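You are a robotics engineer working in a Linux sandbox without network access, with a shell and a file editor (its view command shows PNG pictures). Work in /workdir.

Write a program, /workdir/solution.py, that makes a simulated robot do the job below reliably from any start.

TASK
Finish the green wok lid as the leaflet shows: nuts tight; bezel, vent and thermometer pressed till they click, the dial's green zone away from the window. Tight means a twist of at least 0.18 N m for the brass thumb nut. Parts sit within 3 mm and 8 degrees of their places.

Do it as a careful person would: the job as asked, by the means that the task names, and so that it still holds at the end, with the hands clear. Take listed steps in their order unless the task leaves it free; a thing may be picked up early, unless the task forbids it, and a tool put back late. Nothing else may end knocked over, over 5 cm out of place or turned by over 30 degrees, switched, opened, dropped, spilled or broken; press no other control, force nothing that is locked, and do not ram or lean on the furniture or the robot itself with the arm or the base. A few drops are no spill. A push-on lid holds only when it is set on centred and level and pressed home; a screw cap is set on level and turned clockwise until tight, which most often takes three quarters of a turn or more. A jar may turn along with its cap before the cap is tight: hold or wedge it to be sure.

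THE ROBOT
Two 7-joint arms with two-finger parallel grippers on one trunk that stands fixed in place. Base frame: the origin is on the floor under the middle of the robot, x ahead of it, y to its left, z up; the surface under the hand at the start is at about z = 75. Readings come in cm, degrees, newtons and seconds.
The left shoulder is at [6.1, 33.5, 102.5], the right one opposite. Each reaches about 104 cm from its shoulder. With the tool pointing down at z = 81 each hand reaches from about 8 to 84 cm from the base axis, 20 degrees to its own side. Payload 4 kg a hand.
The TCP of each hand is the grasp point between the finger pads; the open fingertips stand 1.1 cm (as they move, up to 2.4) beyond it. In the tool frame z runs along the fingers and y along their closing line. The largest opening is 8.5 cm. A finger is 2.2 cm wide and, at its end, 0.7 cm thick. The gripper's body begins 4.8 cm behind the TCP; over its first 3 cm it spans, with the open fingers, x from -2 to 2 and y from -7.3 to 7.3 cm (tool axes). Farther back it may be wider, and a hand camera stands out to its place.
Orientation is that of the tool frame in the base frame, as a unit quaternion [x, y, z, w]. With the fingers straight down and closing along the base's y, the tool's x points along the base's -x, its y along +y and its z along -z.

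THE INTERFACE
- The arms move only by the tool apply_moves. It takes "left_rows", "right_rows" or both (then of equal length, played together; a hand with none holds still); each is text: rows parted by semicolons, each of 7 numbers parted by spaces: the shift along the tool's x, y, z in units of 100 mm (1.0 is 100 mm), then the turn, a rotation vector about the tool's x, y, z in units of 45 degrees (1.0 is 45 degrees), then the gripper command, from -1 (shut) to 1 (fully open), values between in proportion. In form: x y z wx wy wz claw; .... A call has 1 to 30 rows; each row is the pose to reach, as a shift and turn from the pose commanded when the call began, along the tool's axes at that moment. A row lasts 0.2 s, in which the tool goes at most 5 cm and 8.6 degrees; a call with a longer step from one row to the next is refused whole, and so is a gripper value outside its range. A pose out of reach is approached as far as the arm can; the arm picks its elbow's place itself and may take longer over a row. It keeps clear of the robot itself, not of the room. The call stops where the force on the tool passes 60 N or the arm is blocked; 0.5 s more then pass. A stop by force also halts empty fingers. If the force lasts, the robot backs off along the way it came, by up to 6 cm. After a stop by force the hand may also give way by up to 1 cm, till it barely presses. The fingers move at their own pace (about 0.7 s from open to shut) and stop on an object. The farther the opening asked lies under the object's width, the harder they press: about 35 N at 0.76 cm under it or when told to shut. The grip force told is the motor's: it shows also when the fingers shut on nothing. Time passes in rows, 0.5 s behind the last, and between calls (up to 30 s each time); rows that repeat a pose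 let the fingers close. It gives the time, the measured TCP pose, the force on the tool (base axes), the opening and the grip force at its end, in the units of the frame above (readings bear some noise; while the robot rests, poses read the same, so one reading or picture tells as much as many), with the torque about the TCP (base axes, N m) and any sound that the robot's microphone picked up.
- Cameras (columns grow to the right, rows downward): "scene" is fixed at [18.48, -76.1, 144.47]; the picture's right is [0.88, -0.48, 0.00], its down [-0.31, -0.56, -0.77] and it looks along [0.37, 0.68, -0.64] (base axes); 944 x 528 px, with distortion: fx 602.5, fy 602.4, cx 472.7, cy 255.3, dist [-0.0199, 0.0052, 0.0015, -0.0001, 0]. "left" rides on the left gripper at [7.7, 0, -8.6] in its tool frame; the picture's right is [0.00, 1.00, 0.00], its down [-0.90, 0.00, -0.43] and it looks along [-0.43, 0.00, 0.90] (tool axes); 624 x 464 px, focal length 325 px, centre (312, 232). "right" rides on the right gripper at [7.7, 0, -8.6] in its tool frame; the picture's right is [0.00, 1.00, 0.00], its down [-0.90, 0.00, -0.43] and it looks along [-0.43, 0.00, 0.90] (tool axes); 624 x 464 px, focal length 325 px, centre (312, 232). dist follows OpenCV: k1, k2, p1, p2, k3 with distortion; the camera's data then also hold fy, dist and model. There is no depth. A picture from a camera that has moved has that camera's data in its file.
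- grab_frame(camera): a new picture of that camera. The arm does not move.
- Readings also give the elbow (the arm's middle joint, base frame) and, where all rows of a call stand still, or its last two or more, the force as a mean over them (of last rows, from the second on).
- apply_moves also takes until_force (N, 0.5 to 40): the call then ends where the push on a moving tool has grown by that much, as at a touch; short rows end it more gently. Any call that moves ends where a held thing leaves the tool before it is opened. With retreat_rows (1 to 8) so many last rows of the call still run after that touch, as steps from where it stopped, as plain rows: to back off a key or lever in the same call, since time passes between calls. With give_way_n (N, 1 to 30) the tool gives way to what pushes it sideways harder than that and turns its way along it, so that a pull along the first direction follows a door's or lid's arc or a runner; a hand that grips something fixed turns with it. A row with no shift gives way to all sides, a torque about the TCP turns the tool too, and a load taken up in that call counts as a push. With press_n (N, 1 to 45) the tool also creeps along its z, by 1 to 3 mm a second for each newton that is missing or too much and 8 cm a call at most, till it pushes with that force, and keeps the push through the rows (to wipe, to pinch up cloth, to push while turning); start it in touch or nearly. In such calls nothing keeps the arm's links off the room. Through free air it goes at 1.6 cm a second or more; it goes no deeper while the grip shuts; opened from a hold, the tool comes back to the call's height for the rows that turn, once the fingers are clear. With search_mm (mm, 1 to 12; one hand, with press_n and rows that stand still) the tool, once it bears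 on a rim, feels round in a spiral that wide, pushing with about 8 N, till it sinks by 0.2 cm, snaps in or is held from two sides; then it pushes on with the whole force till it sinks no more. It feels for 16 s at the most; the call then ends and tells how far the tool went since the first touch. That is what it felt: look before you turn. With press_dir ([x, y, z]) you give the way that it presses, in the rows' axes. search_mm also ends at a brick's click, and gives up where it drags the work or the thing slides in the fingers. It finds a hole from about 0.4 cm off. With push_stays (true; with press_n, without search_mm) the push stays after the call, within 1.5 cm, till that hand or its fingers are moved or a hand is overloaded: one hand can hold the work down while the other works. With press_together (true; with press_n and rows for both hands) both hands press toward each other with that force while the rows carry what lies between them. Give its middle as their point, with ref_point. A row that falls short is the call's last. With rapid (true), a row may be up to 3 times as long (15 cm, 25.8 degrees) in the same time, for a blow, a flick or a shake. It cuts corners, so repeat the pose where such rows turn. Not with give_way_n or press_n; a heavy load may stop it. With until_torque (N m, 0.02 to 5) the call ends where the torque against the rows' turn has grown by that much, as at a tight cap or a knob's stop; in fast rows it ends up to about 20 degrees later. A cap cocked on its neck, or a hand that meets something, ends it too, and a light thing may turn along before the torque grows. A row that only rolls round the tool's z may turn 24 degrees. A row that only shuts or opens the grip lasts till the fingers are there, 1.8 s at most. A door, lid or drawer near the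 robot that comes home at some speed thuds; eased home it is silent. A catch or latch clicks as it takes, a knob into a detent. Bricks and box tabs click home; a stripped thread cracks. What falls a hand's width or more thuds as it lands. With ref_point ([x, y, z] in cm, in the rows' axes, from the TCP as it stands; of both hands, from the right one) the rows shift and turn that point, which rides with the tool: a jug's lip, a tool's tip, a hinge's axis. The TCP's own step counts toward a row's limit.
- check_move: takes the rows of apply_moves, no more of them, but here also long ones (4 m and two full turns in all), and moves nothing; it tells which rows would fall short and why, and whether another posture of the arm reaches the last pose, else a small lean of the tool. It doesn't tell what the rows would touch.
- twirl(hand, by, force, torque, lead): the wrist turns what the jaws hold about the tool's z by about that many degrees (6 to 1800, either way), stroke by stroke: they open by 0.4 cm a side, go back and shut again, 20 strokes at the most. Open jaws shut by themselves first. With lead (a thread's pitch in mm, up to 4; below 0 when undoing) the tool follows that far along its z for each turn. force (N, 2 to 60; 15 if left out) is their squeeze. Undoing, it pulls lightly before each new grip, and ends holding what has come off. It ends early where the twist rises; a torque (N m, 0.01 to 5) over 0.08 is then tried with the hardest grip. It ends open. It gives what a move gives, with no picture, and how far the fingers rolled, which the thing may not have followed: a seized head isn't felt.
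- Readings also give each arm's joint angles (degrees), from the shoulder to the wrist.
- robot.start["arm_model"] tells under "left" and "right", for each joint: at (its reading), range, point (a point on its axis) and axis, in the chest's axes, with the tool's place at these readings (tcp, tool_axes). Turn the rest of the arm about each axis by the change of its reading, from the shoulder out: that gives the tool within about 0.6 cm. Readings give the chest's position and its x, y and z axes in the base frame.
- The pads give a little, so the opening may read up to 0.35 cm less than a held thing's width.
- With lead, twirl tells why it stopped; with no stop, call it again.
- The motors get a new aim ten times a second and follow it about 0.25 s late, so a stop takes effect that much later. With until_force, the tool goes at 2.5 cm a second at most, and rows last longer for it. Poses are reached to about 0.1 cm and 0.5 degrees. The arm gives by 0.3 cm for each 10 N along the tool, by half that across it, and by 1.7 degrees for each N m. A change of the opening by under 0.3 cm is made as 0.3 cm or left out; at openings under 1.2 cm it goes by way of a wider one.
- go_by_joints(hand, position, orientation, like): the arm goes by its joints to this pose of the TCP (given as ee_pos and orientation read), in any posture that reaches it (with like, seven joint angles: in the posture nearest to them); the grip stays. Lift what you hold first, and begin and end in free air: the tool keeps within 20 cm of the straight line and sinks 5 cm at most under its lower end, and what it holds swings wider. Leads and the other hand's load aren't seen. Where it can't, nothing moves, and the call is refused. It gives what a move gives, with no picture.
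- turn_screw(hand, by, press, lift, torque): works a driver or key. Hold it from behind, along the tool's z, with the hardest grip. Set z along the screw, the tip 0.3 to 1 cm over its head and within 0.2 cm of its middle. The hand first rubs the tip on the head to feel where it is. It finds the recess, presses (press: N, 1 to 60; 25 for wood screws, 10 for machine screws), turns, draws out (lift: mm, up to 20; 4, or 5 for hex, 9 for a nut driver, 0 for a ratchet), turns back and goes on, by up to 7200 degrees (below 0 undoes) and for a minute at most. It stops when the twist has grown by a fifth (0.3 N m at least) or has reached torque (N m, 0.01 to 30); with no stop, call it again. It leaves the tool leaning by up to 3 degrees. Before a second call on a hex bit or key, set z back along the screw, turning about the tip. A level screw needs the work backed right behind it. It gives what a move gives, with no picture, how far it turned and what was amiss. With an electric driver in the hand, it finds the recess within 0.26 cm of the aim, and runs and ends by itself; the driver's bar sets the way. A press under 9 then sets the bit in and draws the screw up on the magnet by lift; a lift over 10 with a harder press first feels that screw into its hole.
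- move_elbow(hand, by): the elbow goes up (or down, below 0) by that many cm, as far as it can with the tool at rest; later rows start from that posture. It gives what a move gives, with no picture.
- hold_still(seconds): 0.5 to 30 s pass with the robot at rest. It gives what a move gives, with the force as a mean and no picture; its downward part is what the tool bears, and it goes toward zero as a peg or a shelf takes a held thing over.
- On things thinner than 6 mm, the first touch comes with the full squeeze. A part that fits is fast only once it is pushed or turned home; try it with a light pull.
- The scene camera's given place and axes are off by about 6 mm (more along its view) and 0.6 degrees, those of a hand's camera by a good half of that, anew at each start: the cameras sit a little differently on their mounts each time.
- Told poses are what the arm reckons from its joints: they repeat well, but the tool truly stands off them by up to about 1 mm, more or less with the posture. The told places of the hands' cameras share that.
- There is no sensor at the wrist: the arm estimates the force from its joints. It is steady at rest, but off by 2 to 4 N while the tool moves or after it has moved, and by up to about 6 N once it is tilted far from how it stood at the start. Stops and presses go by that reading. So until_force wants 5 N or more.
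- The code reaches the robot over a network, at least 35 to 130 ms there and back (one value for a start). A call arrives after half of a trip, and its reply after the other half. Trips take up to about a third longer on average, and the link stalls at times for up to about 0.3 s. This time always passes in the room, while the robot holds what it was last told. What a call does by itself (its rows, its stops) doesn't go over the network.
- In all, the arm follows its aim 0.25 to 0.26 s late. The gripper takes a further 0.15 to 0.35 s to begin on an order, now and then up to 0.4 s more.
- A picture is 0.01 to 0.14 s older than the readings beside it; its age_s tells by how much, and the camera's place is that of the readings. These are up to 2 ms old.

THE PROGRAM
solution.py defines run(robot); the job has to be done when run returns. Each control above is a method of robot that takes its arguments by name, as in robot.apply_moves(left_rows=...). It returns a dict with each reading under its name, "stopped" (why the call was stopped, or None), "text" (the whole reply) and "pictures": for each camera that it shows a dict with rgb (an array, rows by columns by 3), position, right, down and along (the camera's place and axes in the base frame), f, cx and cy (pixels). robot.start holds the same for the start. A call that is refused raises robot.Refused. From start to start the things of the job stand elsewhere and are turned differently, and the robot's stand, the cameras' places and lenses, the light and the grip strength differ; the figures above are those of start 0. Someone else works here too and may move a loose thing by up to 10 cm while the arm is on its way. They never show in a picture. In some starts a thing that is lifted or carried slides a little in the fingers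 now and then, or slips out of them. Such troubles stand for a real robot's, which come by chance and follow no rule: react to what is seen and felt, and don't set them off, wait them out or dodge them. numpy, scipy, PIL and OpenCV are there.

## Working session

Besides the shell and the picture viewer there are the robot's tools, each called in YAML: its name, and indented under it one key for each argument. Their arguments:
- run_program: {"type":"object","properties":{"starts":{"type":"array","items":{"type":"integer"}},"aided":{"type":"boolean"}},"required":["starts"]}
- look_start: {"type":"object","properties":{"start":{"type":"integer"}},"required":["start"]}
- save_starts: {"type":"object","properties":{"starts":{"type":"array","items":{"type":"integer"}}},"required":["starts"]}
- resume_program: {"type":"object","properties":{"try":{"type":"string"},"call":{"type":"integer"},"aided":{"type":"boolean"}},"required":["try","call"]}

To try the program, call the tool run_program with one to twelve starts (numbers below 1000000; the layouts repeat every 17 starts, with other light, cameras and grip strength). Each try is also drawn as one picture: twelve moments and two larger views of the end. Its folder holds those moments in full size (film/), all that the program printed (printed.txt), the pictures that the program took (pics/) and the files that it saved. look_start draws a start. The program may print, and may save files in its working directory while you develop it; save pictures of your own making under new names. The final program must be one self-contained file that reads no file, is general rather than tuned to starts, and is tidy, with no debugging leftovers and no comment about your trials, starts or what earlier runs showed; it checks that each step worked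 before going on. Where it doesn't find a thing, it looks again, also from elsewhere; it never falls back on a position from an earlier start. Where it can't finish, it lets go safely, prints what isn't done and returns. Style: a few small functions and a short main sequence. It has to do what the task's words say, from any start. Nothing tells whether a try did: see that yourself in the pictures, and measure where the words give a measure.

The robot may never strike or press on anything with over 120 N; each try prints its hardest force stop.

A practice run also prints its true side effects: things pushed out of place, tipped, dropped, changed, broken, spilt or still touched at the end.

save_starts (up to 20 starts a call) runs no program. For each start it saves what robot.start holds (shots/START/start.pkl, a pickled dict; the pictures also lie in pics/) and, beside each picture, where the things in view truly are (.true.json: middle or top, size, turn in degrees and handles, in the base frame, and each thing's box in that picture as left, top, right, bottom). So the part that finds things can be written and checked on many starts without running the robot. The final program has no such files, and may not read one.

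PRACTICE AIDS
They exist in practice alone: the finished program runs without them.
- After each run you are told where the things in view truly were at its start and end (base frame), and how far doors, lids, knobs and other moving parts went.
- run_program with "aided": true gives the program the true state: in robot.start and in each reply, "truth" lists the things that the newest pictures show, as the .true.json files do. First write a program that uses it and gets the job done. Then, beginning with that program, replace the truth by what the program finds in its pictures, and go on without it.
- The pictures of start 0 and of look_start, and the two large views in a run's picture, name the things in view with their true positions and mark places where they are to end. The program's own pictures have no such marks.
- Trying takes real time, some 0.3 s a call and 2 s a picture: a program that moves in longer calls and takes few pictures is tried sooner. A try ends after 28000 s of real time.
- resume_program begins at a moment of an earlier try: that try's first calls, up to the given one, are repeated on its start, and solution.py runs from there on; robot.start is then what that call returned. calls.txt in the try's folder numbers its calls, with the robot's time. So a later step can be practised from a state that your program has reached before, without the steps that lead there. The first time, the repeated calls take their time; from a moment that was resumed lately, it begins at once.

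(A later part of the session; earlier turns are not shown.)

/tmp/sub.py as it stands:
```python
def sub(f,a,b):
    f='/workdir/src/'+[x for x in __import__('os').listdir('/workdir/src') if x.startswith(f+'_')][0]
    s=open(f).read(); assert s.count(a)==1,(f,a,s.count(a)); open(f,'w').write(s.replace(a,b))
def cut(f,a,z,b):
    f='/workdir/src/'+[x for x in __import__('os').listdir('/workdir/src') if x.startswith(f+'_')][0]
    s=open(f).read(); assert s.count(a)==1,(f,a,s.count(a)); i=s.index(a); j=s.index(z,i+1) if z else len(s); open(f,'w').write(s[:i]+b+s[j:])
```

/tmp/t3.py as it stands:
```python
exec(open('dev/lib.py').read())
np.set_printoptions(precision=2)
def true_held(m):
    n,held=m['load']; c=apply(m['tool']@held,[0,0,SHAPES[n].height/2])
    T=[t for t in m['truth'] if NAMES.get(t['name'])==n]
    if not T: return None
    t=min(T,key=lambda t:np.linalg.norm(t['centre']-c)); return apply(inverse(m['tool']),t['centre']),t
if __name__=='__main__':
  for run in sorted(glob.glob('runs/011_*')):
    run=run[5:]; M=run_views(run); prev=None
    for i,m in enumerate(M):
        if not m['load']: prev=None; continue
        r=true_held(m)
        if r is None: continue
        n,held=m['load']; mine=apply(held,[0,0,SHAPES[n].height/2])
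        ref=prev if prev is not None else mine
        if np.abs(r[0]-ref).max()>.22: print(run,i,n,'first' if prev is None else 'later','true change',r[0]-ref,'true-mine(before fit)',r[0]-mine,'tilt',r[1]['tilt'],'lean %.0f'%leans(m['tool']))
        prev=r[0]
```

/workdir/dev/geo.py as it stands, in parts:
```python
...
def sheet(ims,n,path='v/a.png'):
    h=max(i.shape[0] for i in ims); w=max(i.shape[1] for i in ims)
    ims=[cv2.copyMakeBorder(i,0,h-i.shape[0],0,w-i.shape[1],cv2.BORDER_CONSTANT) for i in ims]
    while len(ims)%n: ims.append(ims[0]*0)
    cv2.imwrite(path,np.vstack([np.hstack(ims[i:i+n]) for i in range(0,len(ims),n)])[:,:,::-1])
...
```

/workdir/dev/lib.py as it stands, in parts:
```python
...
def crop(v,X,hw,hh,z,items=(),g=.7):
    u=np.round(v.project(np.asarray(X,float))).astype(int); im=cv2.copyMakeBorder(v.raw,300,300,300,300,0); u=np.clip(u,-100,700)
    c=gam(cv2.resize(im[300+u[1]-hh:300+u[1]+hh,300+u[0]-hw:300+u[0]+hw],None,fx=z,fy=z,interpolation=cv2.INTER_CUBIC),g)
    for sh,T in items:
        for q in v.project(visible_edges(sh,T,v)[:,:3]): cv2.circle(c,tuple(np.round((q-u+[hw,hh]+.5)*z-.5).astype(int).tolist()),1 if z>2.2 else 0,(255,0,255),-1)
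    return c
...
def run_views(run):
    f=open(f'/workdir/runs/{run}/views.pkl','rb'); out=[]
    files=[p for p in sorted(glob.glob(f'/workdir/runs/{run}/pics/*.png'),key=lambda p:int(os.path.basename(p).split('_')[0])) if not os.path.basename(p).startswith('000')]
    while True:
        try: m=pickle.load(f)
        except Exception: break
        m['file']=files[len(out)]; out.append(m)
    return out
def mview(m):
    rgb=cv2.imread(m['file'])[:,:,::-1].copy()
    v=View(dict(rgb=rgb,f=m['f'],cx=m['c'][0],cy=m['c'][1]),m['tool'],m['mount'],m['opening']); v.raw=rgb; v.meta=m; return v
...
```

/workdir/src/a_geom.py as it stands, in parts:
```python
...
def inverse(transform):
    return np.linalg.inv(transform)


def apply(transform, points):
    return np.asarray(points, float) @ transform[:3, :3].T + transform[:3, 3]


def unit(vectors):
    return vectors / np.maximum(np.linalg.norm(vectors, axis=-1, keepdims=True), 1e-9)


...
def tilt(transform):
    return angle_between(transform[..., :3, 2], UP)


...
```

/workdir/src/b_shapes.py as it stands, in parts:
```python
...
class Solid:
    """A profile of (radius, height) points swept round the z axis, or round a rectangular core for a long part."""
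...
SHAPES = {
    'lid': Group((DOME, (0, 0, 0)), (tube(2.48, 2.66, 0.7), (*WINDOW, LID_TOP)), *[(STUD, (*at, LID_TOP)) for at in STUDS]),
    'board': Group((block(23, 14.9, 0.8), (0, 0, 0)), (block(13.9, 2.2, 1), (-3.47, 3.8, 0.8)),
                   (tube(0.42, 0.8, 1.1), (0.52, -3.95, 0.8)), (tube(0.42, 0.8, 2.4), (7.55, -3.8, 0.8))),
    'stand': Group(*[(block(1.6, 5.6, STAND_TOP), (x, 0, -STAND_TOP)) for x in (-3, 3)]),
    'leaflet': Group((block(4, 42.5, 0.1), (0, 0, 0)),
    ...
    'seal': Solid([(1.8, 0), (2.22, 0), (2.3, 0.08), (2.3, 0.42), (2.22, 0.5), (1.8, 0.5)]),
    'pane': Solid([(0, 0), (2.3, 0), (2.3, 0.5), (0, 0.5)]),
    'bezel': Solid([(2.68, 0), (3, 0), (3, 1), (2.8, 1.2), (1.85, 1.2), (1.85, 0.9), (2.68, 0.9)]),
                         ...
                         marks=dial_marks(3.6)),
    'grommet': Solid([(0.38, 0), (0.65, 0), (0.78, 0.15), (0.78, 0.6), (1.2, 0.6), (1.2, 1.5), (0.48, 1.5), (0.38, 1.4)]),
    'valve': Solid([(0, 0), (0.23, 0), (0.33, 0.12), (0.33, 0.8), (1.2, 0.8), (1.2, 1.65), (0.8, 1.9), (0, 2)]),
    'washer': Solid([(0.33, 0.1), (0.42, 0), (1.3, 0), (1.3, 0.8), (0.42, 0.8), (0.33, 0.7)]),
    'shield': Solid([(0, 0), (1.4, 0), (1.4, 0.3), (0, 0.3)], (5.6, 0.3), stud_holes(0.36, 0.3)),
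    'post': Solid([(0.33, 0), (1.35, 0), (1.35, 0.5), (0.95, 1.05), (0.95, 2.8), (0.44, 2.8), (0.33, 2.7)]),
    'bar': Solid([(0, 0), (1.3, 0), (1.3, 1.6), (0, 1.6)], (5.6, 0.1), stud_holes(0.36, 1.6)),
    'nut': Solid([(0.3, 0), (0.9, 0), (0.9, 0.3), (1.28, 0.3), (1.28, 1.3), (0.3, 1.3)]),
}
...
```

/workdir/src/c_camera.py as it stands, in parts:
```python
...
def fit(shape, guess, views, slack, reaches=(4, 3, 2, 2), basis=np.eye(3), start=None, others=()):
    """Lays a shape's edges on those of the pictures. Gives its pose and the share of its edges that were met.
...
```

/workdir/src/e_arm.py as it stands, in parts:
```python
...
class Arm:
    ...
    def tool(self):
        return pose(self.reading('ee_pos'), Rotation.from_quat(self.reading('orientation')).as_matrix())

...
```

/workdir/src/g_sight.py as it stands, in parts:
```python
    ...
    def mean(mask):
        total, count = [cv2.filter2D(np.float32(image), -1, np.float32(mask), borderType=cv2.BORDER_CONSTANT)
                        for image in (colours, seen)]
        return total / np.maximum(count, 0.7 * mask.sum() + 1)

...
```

```bash
cd /workdir; for s in "0 bezel" "7 pane" "7 post" "8 bezel" "14 pane"; do set -- $s; echo "--- $1 $2"; n=$(grep -n "SETBACK $2 the $2 has left" runs/011_start$1/log.txt | head -1| cut -d: -f1); ./lg 011_start$1 $((n-7)) $((n-1)) 200 | grep -v "look\|^route" | sed -E 's/ Tz [-0-9.]+//'; sed -n "$n,\$p" runs/011_start$1/log.txt | grep -m1 "^    $2"; done
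```

```text
--- 0 bezel
 #54 t108 left=16 [63.81 33.51 81.66] F [-1. 1. -0.] w7.03/0 | 
sighted 1.34 [-0.02 -0.13 -0.06] [63.77 33.37 74.95] ax[-0.06 -0.04] h0.0
 #56 t110 left=4 [63.75 33.39 79.06] F [-1. 1. 0.] w7.03/0 | 
 #57 t112 left=7 until_force=7 [63.78 33.4 77.03] F [-2. 0. 1.] w7.03/0 | 
 #58 t113 left=1 [63.79 33.4 77.03] F [-1. -0. 1.] w5.88/27 | 
 #59 t114 left=3 [63.75 33.35 80.99] F [-1. 1. -2.] w5.01/0 | stopped in row 3 (left hand): the held thing left the tool; the commanded pose is now the measured one stopped in row 3 (left hand
    bezel 1.31 [64.23 33.22 74.94] ax[0.   0.02] h-0.0 sure 
--- 7 pane
 #44 t106 left=19 [64.99 33.17 83.53] F [ 0. 2. -1.] w5.59/0 | 
sighted 1.36 [ 0.07 0.08 -0.01] [65.06 33.21 76.78] ax[-0.01 0. ] h0.0
 #46 t108 left=4 [65.08 33.22 81.05] F [ 1. 0. -1.] w5.59/0 | 
 #47 t110 left=7 until_force=7 [65.09 33.21 79.13] F [1. 1. 1.] w5.59/0 | 
 #48 t111 left=1 [65.09 33.22 79.13] F [1. 1. 1.] w4.56/27 | 
 #49 t112 left=3 [65.02 33.18 83.15] F [ 1. 0. -2.] w3.72/0 | 
    pane 1.11 [65.53 30.74 76.26] ax[  0.01 -14.69] h0.0  
--- 7 post
 #298 t580 right=7 until_force=7 [ 58.65 -34.49 78.58] F [-0. 1. 1.] w2.93/0 | 
 #299 t582 right=1 [ 58.64 -34.5 78.59] F [-0. 1. 1.] w1.80/21 | 
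 #300 t583 right=3 [ 58.61 -34.45 82.59] F [ 1. 0. -2.] w1.80/20 | 
held post met 0.43 best 0 0.45 moved [-0.09 -0.01 0.12] [-0.02 0.68 -0. ] w 1.8
 #302 t586 right=15 [ 53.7 -18.59 91.64] F [-1. 1. -0.] w1.13/0 | stopped in row 9 (right hand): the held thing left the tool; the commanded pose is now the measured one stopped in row 9 (rig
    post 1.49 [ 56.18 -24.36  74.97] ax[-0.  0.] h0.0 sure 
--- 8 bezel
 #56 t126 left=7 until_force=7 [65.75 30.23 76.98] F [-0. -1. 0.] w7.04/0 | 
 #57 t128 left=1 [65.75 30.25 77.02] F [-0. -3. 0.] w5.92/29 | 
 #58 t129 left=3 [65.71 30.27 81.09] F [-0. -2. -2.] w5.92/29 | 
held bezel met 0.44 best 0 0.36 moved [-0.05 -0.01 0.06] [ 0.23 -0.37 0. ] w 5.92
 #60 t131 left=17 [63.89 23.47 90.06] F [ 2. -1. -0.] w5.24/0 | stopped in row 6 (left hand): the held thing left the tool; the commanded pose is now the measured one heard: thud stopped in r
    bezel 1.06 [65.75 30.63 75.  ] ax[-0.   -0.02] h0.0  
--- 14 pane
 #40 t97 left=7 until_force=7 [65.95 23.33 79.02] F [ 0. -4. -1.] w5.66/0 | 
 #41 t99 left=1 [65.95 23.33 79.03] F [ 0. -3. -1.] w4.56/41 | 
 #42 t100 left=3 [65.88 23.37 83.08] F [ 2. -1. -1.] w4.56/41 | 
held pane met 0.45 best 0 0.43 moved [-0.05 -0.01 0.12] [-0.12 -0.87 -0. ] w 4.56
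 #44 t103 left=13 [59.92 -5.01 90.3 ] F [ 0. -1. -1.] w3.78/0 | stopped in row 11 (left hand): the held thing left the tool; the commanded pose is now the measured one stopped in row 11 (left
    pane 1.48 [51.85  4.42 74.99] ax[-0.  0.] h0.0 sure 
```

```bash
cd /workdir; cat > /tmp/t4.py <<'EOF'
exec(open('/tmp/t3.py').read().split("if __name__")[0])
from collections import defaultdict
E=defaultdict(list)
for run in sorted(glob.glob('runs/011_*')):
    run=run[5:]; M=run_views(run); seq=[]
    for i,m in enumerate(M+[dict(load=None)]):
        r=m['load'] and true_held(m)
        if r: seq.append((i,m,r)); continue
        if len(seq)>1:
            P=np.array([r[0] for _,_,r in seq]); n=seq[0][1]['load'][0]
            t=[abs(r[1]['tilt']-tilt(m['tool']@seq[0][1]['load'][1])) for _,m,r in seq]
            if np.ptp(P,axis=0)[[0,2]].max()>.16 or max(t)>3.5: print(run,seq[0][0],n,(P-P[0])[1:].round(2).tolist(),np.round(t))
        seq=[]
EOF
python3 /tmp/t4.py
```

```text
011_start13 70 bar [[-0.02, -0.03, -0.02], [-0.04, 0.03, 0.2]] [0. 0. 0.]
011_start16 9 seal [[0.09, -0.01, -0.04], [0.12, 0.07, -0.02]] [3. 4. 3.]
011_start6 50 shield [[0.01, 0.08, 0.19], [0.07, 0.11, 0.15]] [0. 0. 0.]
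011_start7 9 seal [[-0.03, -0.07, -0.09], [0.02, -0.03, -0.06]] [3. 3. 4.]
011_start7 39 thermometer [[-0.16, 0.28, -0.0], [-0.2, 0.18, -0.06]] [1. 1. 0.]
011_start8 39 thermometer [[-0.12, -0.05, 0.21], [-0.12, -0.04, 0.19]] [1. 2. 0.]
```

```bash
cd /workdir; cat > /tmp/t5.py <<'EOF'
exec(open('dev/lib.py').read())
from collections import defaultdict
np.set_printoptions(precision=2)
def sequences(pat='011_*'):
    for run in sorted(glob.glob('runs/'+pat)):
        run=run[5:]; M=run_views(run); seq=[]
        for i,m in enumerate(M+[dict(load=None)]):
            if m['load']: m['run'],m['i']=run,i; seq.append(m); continue
            if seq: yield seq
            seq=[]
def free_fit(m,held,zs,xs=.25,it=1,shape=None):
    v=mview(m); n=m['load'][0]; W=v.tool@held; axis=W[:3,2]; ac=unit(np.cross(v.tool[:3,1],axis))
    for _ in range(it): W,met=fit(shape or SHAPES[n],W,[v],[xs,.03,zs,.5,1,4 if n=='thermometer' else .3],(5,4,3,2,2),np.c_[ac,np.cross(axis,ac),axis])
    return inverse(v.tool)@W,met,v
if __name__=='__main__':
    D=defaultdict(list); ims={}
    for seq in sequences():
        n,h0=seq[0]['load']
        if tilt(h0)<175 or len(seq)<3: continue
        for k,m in enumerate(seq[:3]):
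            h,met,v=free_fit(m,h0,.005); h2,met2,_=free_fit(m,h,.5,.5,3)
            D[n,k].append([*(h-h0)[[0,1],3],met,(h2-h0)[2,3],met2])
            if k==1 and (n,m['run'][-2:]) and sum(a==n for a,_ in ims)<2: ims[n,m['run']]=crop(v,apply(v.tool@h,SHAPES[n].middle),50,50,4,[(SHAPES[n],v.tool@h)])
    for k,x in D.items(): x=np.array(x); print(k,len(x),'mean',x.mean(0),'sd',x.std(0))
    sheet([ims[k] for k in sorted(ims) if k[0] in('washer','valve','post','grommet','nut')],5)
EOF
python3 /tmp/t5.py
```

```text
('seal', 0) 12 mean [-0.07 -0.01  0.58 -0.05  0.67] sd [0.04 0.01 0.11 0.05 0.04]
('seal', 1) 12 mean [-0.06 -0.01  0.52 -0.06  0.6 ] sd [0.04 0.01 0.12 0.05 0.07]
('seal', 2) 12 mean [-0.04 -0.01  0.47 -0.08  0.57] sd [0.03 0.01 0.14 0.06 0.11]
('pane', 0) 11 mean [-0.02 -0.    0.48  0.12  0.55] sd [0.03 0.01 0.06 0.06 0.04]
('pane', 1) 11 mean [-0.03 -0.    0.56  0.09  0.61] sd [0.03 0.   0.08 0.06 0.06]
('pane', 2) 11 mean [-0.02 -0.    0.62  0.07  0.68] sd [0.03 0.01 0.05 0.05 0.03]
('bezel', 0) 6 mean [-0.04 -0.    0.57  0.01  0.6 ] sd [0.04 0.   0.05 0.06 0.05]
('bezel', 1) 6 mean [-0.04 -0.    0.67  0.01  0.69] sd [0.04 0.   0.05 0.05 0.04]
('bezel', 2) 6 mean [-0.04 -0.    0.65  0.01  0.67] sd [0.04 0.   0.05 0.05 0.04]
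('thermometer', 0) 5 mean [-0.02 -0.    0.69  0.01  0.71] sd [0.07 0.01 0.02 0.06 0.02]
('thermometer', 1) 5 mean [-0.05 -0.    0.69  0.01  0.71] sd [0.06 0.01 0.05 0.1  0.04]
('thermometer', 2) 5 mean [-0.06 -0.    0.69  0.    0.72] sd [0.06 0.01 0.03 0.09 0.03]
('grommet', 0) 6 mean [-0.   -0.    0.45  0.19  0.5 ] sd [0.03 0.   0.04 0.06 0.03]
('grommet', 1) 6 mean [-0.01 -0.01  0.46  0.17  0.51] sd [0.03 0.   0.05 0.06 0.04]
('grommet', 2) 6 mean [-0.   -0.    0.47  0.12  0.49] sd [0.03 0.   0.07 0.06 0.07]
('washer', 0) 12 mean [-0.05 -0.    0.49  0.37  0.49] sd [0.02 0.01 0.05 0.12 0.04]
('washer', 1) 12 mean [-0.05 -0.    0.53  0.35  0.52] sd [0.03 0.01 0.05 0.07 0.03]
('washer', 2) 12 mean [-0.05 -0.    0.52  0.33  0.51] sd [0.02 0.01 0.05 0.11 0.04]
('shield', 0) 6 mean [-0.01 -0.01  0.49  0.07  0.51] sd [0.01 0.01 0.07 0.02 0.07]
('shield', 1) 6 mean [-0.   -0.    0.55  0.06  0.58] sd [0.01 0.   0.04 0.04 0.06]
('shield', 2) 6 mean [-0.01 -0.    0.57  0.02  0.59] sd [0.02 0.   0.05 0.05 0.07]
('post', 0) 11 mean [-0.01 -0.    0.39  0.25  0.44] sd [0.03 0.01 0.06 0.07 0.04]
('post', 1) 11 mean [-0.01 -0.    0.39  0.23  0.44] sd [0.03 0.   0.06 0.1  0.04]
('post', 2) 11 mean [-0.02 -0.    0.4   0.25  0.44] sd [0.03 0.   0.04 0.09 0.03]
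('bar', 0) 6 mean [-0.01 -0.    0.53  0.03  0.54] sd [0.02 0.   0.03 0.02 0.03]
('bar', 1) 6 mean [0.   0.   0.6  0.01 0.61] sd [0.02 0.   0.03 0.03 0.03]
('bar', 2) 6 mean [-0.    0.    0.54  0.04  0.6 ] sd [0.02 0.   0.11 0.11 0.02]
('nut', 0) 18 mean [-0.01 -0.    0.6   0.15  0.64] sd [0.03 0.   0.07 0.05 0.07]
('nut', 1) 18 mean [-0.01 -0.    0.61  0.15  0.65] sd [0.03 0.   0.07 0.05 0.07]
('nut', 2) 18 mean [-0.01 -0.    0.6   0.16  0.64] sd [0.02 0.   0.07 0.05 0.07]
('valve', 0) 5 mean [-0.    0.01  0.41  0.24  0.59] sd [0.03 0.02 0.07 0.1  0.11]
('valve', 1) 5 mean [-0.02  0.    0.41  0.32  0.58] sd [0.03 0.01 0.08 0.1  0.07]
('valve', 2) 5 mean [-0.    0.01  0.43  0.27  0.54] sd [0.03 0.02 0.07 0.09 0.05]
```

View /workdir/v/a.png

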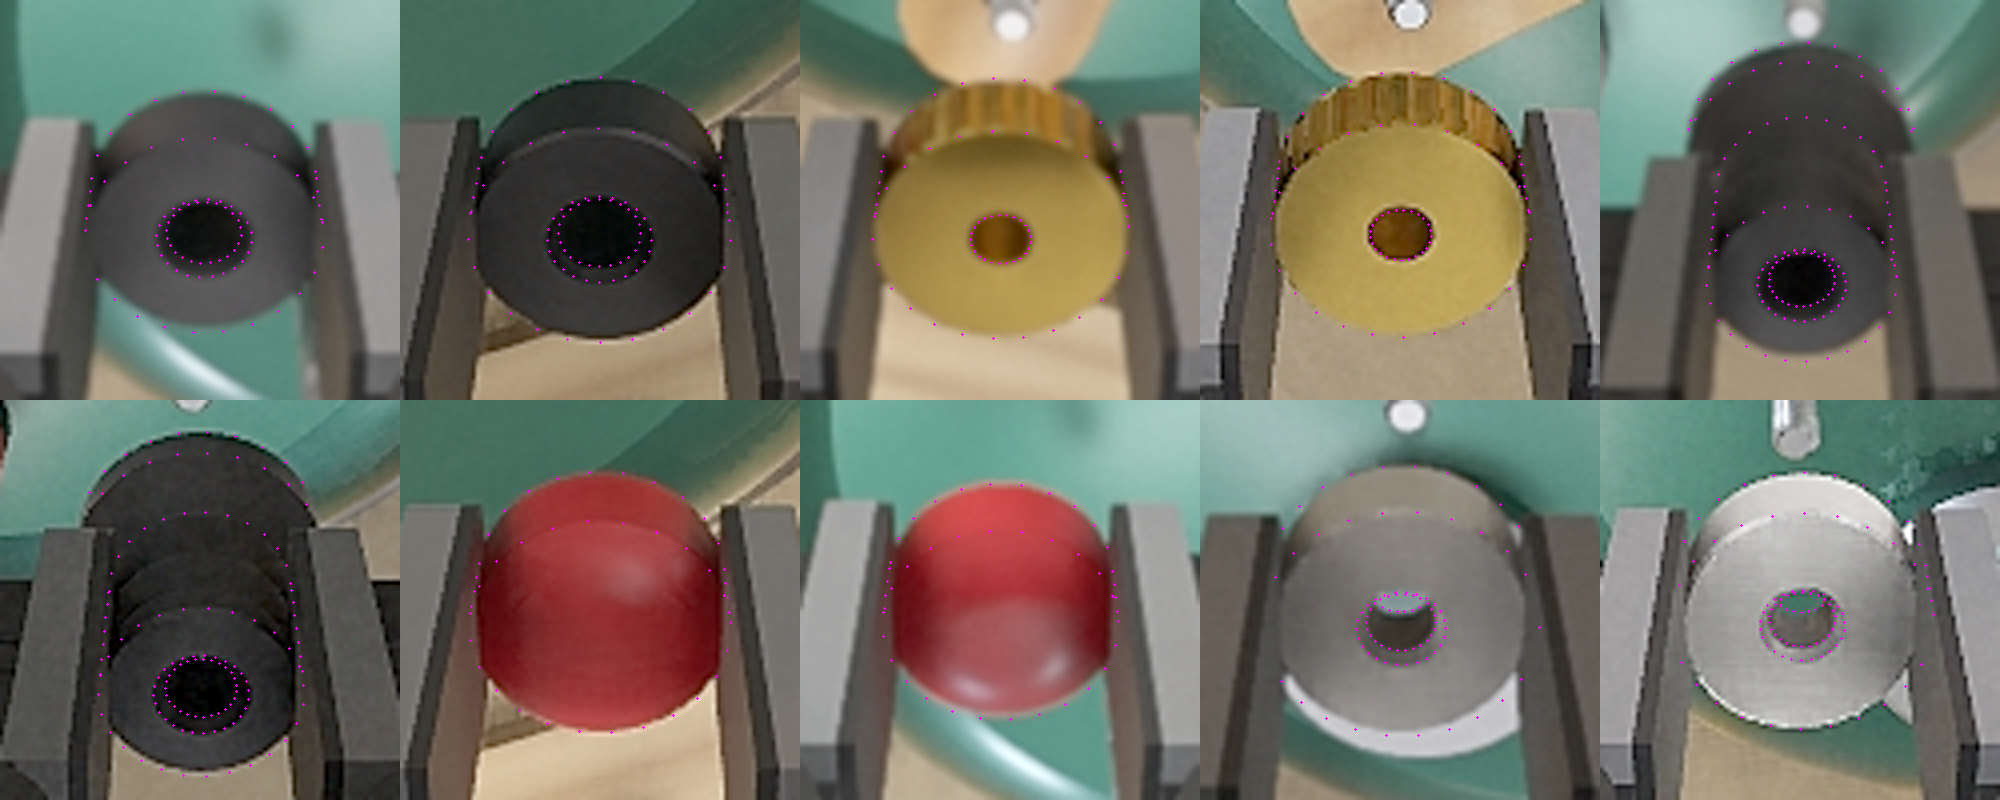

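```bash
cd /workdir; cat > /tmp/t6.py <<'EOF'
exec(open('/tmp/t5.py').read().split("if __name__")[0])
from collections import defaultdict
S=defaultdict(list)
for seq in sequences():
    n,h0=seq[0]['load']
    if n in sys.argv[1:] and len(seq)>=3 and (tilt(h0)>175 or n in('valve','grommet')):
        for m in seq[:2]: S[n].append((mview(m),h0))
P={'washer':(lambda r,b,h,c:[(0.33,0.1),(c,0),(r-b,0),(r,b),(r,h-b),(r-b,h),(c,h),(0.33,h-.1)] if b>.015 else [(0.33,0.1),(c,0),(r,0),(r,h),(c,h),(0.33,h-.1)],[1.24,0.0,.8,.42]),
 'post':(lambda R,a,b,r,h,c:[(0.33,0),(R,0),(R,a),(r,b),(r,h),(c,h),(0.33,h-.1)],[1.38,.5,1.05,.9,2.8,.44]),
 'valve':(lambda r,a,b,q,c,h:[(0,0),(.23,0),(.33,.12),(.33,a),(r,a),(r,b),(q,c),(0,h)],[1.16,.8,1.65,.8,1.9,2]),
 'grommet':(lambda r,a,h,c:[(.38,0),(.65,0),(.78,.15),(.78,a),(r,a),(r,h),(c,h),(.38,h-.1)],[1.17,.6,1.5,.48]),
 'nut':(lambda r,a,h,c:[(c,0),(.9,0),(.9,a),(r,a),(r,h),(c,h)],[1.25,.3,1.3,.3]),
 'pane':(lambda r,h:[(0,0),(r,0),(r,h),(0,h)],[2.28,.5])}
def score(n,sh):
    out=[]
    for v,h in S[n]:
        W=v.tool@h; axis=W[:3,2]; ac=unit(np.cross(v.tool[:3,1],axis))
        out.append(fit(sh,W,[v],[.25,.03,.005,.5,1,.3],(4,3,2,2),np.c_[ac,np.cross(axis,ac),axis])[1])
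    return np.mean(out)
for n in sys.argv[1:]:
    f,p=P[n]; p=np.array(p); best=score(n,Solid(f(*p))); print(n,len(S[n]),'old %.3f'%score(n,SHAPES[n]),'start %.3f'%best)
    for d in .04,.04,.02,.02:
        for i in range(len(p)):
            for s in d,-d:
                q=p.copy(); q[i]+=s
                sc=score(n,Solid(f(*q)))
                if sc>best+.002: best,p=sc,q; break
    print('  ',p.round(2),'%.3f'%best)
EOF
(python3 /tmp/t6.py washer post pane &  python3 /tmp/t6.py valve grommet nut; wait) 2>&1
```

```text
washer 24 old 0.499 start 0.514
   [1.24 0.   0.8  0.42] 0.514
post 22 old 0.391 start 0.457
   [1.34 0.5  1.05 0.9  2.8  0.44] 0.477
pane 22 old 0.517 start 0.548
   [2.28 0.42] 0.606
valve 18 old 0.444 start 0.578
   [1.16 0.8  1.67 0.8  1.9  2.  ] 0.581
grommet 20 old 0.434 start 0.509
   [1.17 0.56 1.5  0.48] 0.514
nut 36 old 0.606 start 0.666
   [1.25 0.34 1.34 0.32] 0.738
```

```bash
cd /workdir; python3 - <<'EOF'
exec(open('/tmp/sub.py').read())
sub('b',"(2.3, 0), (2.3, 0.5), (0, 0.5)","(2.28, 0), (2.28, 0.47), (0, 0.47)")
sub('b',"(1.2, 0.6), (1.2, 1.5)","(1.17, 0.6), (1.17, 1.5)")
sub('b',"(1.2, 0.8), (1.2, 1.65)","(1.16, 0.8), (1.16, 1.66)")
sub('b',"(1.3, 0), (1.3, 0.8), (0.42, 0.8)","(1.22, 0), (1.22, 0.8), (0.42, 0.8)")
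sub('b',"(0.95, 1.05), (0.95, 2.8)","(0.9, 1.05), (0.9, 2.8)")
sub('b',"[(0.3, 0), (0.9, 0), (0.9, 0.3), (1.28, 0.3), (1.28, 1.3), (0.3, 1.3)]","[(0.32, 0), (0.9, 0), (0.9, 0.34), (1.25, 0.34), (1.25, 1.34), (0.32, 1.34)]")
EOF
python3 /tmp/t5.py | grep -E "pane|grom|wash|post|nut|valve"
```

```text
('pane', 0) 11 mean [-0.04 -0.01  0.55  0.02  0.57] sd [0.03 0.01 0.06 0.05 0.05]
('pane', 1) 11 mean [-0.04 -0.    0.61 -0.01  0.62] sd [0.04 0.01 0.05 0.06 0.05]
('pane', 2) 11 mean [-0.04 -0.    0.69 -0.04  0.7 ] sd [0.03 0.01 0.02 0.05 0.03]
('grommet', 0) 6 mean [ 0.01 -0.    0.53 -0.03  0.54] sd [0.04 0.   0.04 0.06 0.03]
('grommet', 1) 6 mean [ 0.01 -0.    0.54 -0.05  0.55] sd [0.04 0.   0.05 0.07 0.05]
('grommet', 2) 6 mean [ 0.   -0.01  0.5  -0.07  0.52] sd [0.04 0.   0.08 0.07 0.08]
('washer', 0) 12 mean [-0.05 -0.01  0.49  0.11  0.51] sd [0.03 0.01 0.04 0.17 0.05]
('washer', 1) 12 mean [-0.04 -0.    0.52  0.02  0.54] sd [0.03 0.01 0.05 0.14 0.04]
('washer', 2) 12 mean [-0.05 -0.01  0.51  0.03  0.53] sd [0.03 0.01 0.06 0.12 0.06]
('post', 0) 11 mean [-0.01 -0.    0.47  0.    0.48] sd [0.03 0.   0.06 0.08 0.06]
('post', 1) 11 mean [-0.01 -0.    0.48  0.    0.48] sd [0.03 0.   0.06 0.08 0.05]
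('post', 2) 11 mean [-0.02 -0.    0.49  0.01  0.49] sd [0.03 0.   0.05 0.07 0.04]
('nut', 0) 18 mean [ 0.03 -0.    0.74  0.    0.74] sd [0.03 0.   0.06 0.05 0.06]
('nut', 1) 18 mean [ 0.02 -0.    0.74 -0.01  0.75] sd [0.03 0.   0.06 0.05 0.05]
('nut', 2) 18 mean [ 0.03 -0.    0.74  0.01  0.75] sd [0.03 0.   0.06 0.04 0.06]
('valve', 0) 5 mean [ 0.   -0.    0.61  0.02  0.63] sd [0.03 0.01 0.06 0.07 0.05]
('valve', 1) 5 mean [ 0.   -0.    0.56  0.01  0.58] sd [0.03 0.   0.07 0.09 0.07]
('valve', 2) 5 mean [ 0.02 -0.    0.55 -0.03  0.56] sd [0.03 0.   0.05 0.06 0.05]
```

```bash
cd /workdir; ./lgx 011_start1 "SETBACK nut" 26 0 150 | grep -v look;  sed -n '/SETBACK nut/,$p' runs/011_start1/log.txt | grep -v "^  #" | cut -c1-150 | head -30; echo ---8;  ./lgx 011_start8 "SETBACK nut" 20 0 150 | grep -v look
```

```text
sighted 1.68 [-0.09 0.07 -0. ] [ 71.91 -47.89 75. ] ax[-0. 0.] h0.0
 #261 t468 right=4 [ 71.83 -47.94 79.54] F [ 0. -1. -0.] w3.64/0 | 
 #262 t469 right=3 [ 71.97 -47.84 79.56] F [ 0. -1. -1.] w3.64/0 | 
 #263 t470 right=3 [ 71.92 -47.89 79.46] F [ 1. -0. 0.] w3.64/0 | 
 #264 t472 right=7 until_force=7 [ 71.93 -47.89 77.54] F [-0. -1. 0.] w3.60/0 | 
 #265 t473 right=1 [ 71.93 -47.88 77.55] F [-0. -1. 0.] w2.56/30 | 
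 #266 t474 right=3 [ 71.82 -47.86 81.52] F [ 1. -0. -1.] w2.56/29 | 
held nut met 0.76 best 0 0.72 moved [-0.1 -0. 0.06] [-0.17 0.2 0. ] w 2.56
route seat cost 0.5 drop 0.00 lean 0
 #268 t479 right=18 [60.19 -4.67 91.81] F [ 0. -1. -1.] w2.56/29 | 
held nut met 0.71 best 0 0.67 moved [-0.03 0. 0.01] [-0.07 -0.87 0. ] w 2.56
lid met 0.60 [60.37 -9.91 75. ] ax[-0.13 0.03] h-89.1
 #270 t480 right=4 [60.34 -4.59 90.06] F [ 1. -0. -0.] w2.56/29 | 
held nut met 0.69 best 0 0.66 moved [-0.02 0. 0.05] [-0.06 0.63 -0. ] w 2.56
lid met 0.61 [60.38 -9.91 74.99] ax[-0.18 -0.05] h-89.2
 #272 t482 right=3 [60.38 -4.6 89.12] F [ 1. -1. -0.] w2.56/29 | 
 #273 t483 right=6 until_force=7 [60.35 -4.65 88.32] F [0. 1. 0.] w2.56/29 | TOUCH
after lower: left 0.64 lateral [-0.01 -0.07]
 #274 t507 twirl hand=right by=720 force=15 torque=0.25 lead=1.0 [60.34 -4.51 88.33] F [ 1. -0. -1.] w0.00/29 | the grip shut on nothing fing
 #275 t508 right=3 [60.31 -4.51 92.69] F [ 1. -0. -2.] w0.00/30 | 
lid met 0.57 [60.36 -9.88 74.98] ax[0.06 0.03] h-89.4
in place? met 0.15 colour -0.02 [-0. -0.12 0.01] ax[ 0.73 11.56] h-0.0 45 [0.11 0.07 0.09 0.09 0.09 0.07 0.1 0.11]
SETBACK nut the nut is not on its place
SETBACK nut the nut is not on its place
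survey lid 0.60 [60.35 -9.9  74.99] ax[ 0.03 -0.  ] h-89.3 board 0.60 [60.27 14.51 75.  ] ax[-0.01  0.  ] h0.0
    nut 1.58 [ 51.13 -31.04  75.  ] ax[0.   0.01] h-0.0 sure 
    nut 1.07 [63.58 -6.16 80.76] ax[ -0.95 -57.29] h-1.0  
    nut 0.94 [57.89 54.16 75.  ] ax[0. 0.] h-0.0  x
lid met 0.57 [60.34 -9.89 74.97] ax[ 0.08 -0.12] h-89.3
in place? met 0.14 colour -0.02 [-0.   -0.01  1.22] ax[6.98 6.82] h-0.4 45 [0.09 0.07 0.09 0.09 0.09 0.1  0.13 0.11]
===== fetch nut right cost 0.5 from [ 51.13 -31.04  75.  ] ax[0.   0.01] h-0.0 held [0.   0.   2.88] ax[ 0. -0.] h-90.0 leans 0 0
sighted 1.62 [-0.06  0.07 -0.  ] [ 51.07 -30.97  74.99] ax[-0.    0.01] h0.0
held nut met 0.62 best 0 0.59 moved [-0.07  0.    0.08] [ 0.03  0.92 -0.  ] w 2.56
route seat cost 0.6 drop 0.00 lean 1
held nut met 0.73 best 0 0.70 moved [-0.02 -0.    0.04] [0.01 0.48 0.  ] w 2.56
lid met 0.56 [60.29 -9.96 74.98] ax[0.29 0.2 ] h-89.2
held nut met 0.74 best 0 0.71 moved [-0.01 -0.    0.01] [-0.01 -0.19  0.  ] w 2.56
lid met 0.55 [60.28 -9.93 74.98] ax[0.29 0.25] h-89.2
after lower: left 0.48 lateral [-0.05  0.1 ]
lid met 0.61 [60.29 -9.91 75.  ] ax[-0.02  0.19] h-89.0
in place? met 0.69 colour 0.71 [-0.   -0.01 -0.01] ax[0.6  0.68] h-0.0 5 [0.69 0.66 0.26 0.27 0.26]
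DONE nut
SETBACK nut the nut cannot be taken
survey lid 0.57 [60.26 -9.91 74.99] ax[0.02 0.02] h-89.0 board 0.52 [60.27 14.51 75.  ] ax[-0. -0.] h-0.1
    nut 1.16 [60.59 -3.63 86.28] ax[-0.   -0.01] h-0.0 sure 
    nut 0.88 [63.49 -6.26 80.72] ax[  0.86 -57.29] h0.8  x
===== fetch nut right cost 0.5 from [60.59 -3.63 86.28] ax[-0.   -0.01] h-0.0 held [0.   0.   2.53] ax[-0. -0.] h70.0 leans 0 0
sighted 1.13 [-0.15 -0.36 -0.  ] [60.44 -3.99 86.28] ax[-0.01 -0.01] h-0.0
SETBACK nut the fingers did not get the nut
survey lid 0.54 [60.26 -9.94 74.98] ax[0.01 0.02] h-89.1 board 0.60 [60.25 14.5  75.  ] ax[-0.01  0.  ] h-0.1
    nut 1.22 [63.41 -6.27 81.06] ax[ -2.64 -57.24] h-2.6 sure 
    nut 0.84 [58.28 53.78 75.  ] ax[ 0. -0.] h0.0  x
SETBACK nut the nut cannot be taken
---8
held nut met 0.53 best 0 0.51 moved [-0. -0. 0.1] [ 0.02 1.43 -0. ] w 2.56
route seat cost 0.7 drop 0.00 lean 1
 #299 t618 left=13 [60.59 -5.88 91.88] F [ 2. -1. 0.] w2.56/36 | 
held nut met 0.55 best 0 0.51 moved [-0.02 -0. 0.04] [ 0.03 0.24 -0. ] w 2.56
lid met 0.53 [ 60.88 -11.11 75.07] ax[-0.3 0.22] h-89.8
 #301 t620 left=4 [60.79 -5.96 90.03] F [-1. 0. -2.] w2.56/36 | 
held nut met 0.49 best 0 0.45 moved [-0.02 -0. 0.02] [-0. -0.24 -0. ] w 2.56
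lid met 0.53 [ 60.89 -11.11 75.1 ] ax[-0.28 0.38] h-89.8
 #303 t621 left=3 [60.77 -5.89 89.09] F [ 0. -1. 0.] w2.56/36 | 
 #304 t623 left=6 until_force=7 [60.72 -5.93 88.05] F [-0. -2. 2.] w2.56/36 | TOUCH
after lower: left 0.38 lateral [-0.06 -0. ]
 #305 t682 twirl hand=left by=720 force=15 torque=0.25 lead=1.0 [60.62 -5.79 87.95] F [ 0. -1. 1.] w3.76/0 | fingers rolled: 720.0 strokes: 6
 #306 t742 twirl hand=left by=720 force=15 torque=0.25 lead=1.0 [60.55 -5.68 87.67] F [ 2. -1. -0.] w3.76/0 | fingers rolled: 720.0 strokes: 
 #307 t820 twirl hand=left by=720 force=15 torque=0.25 lead=1.0 [60.51 -5.6 87.51] F [-0. -0. 0.] w3.76/0 | the twist at the wrist rose to th
 #308 t821 left=3 [60.52 -5.68 91.87] F [ 1. -0. -0.] w3.76/0 | 
lid met 0.24 [ 60.72 -10.82 75.13] ax[-0.1 -0.26] h-89.9
SETBACK nut the lid is not where it was
```

```bash
cd /workdir; ls; wc -l src/*; cat build.sh
```

```text
__pycache__
build.sh
dev
lg
lgx
pics
runs
shots
solution.py
src
src_old1
start0
v
   88 src/a_geom.py
  219 src/b_shapes.py
  168 src/c_camera.py
   53 src/d_room.py
  161 src/e_arm.py
  168 src/f_plan.py
  180 src/g_sight.py
  127 src/h_bench.py
  332 src/i_work.py
 1496 total
#!/bin/bash
# build.sh [dev files...] : without arguments builds the final program
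cd /workdir
if [ $# -eq 0 ]; then cat src/[a-z]_*.py | grep -v '#D$' > solution.py; else cat src/[a-z]_*.py "$@" > solution.py; fi
python3 -m py_compile solution.py && wc -l solution.py
```

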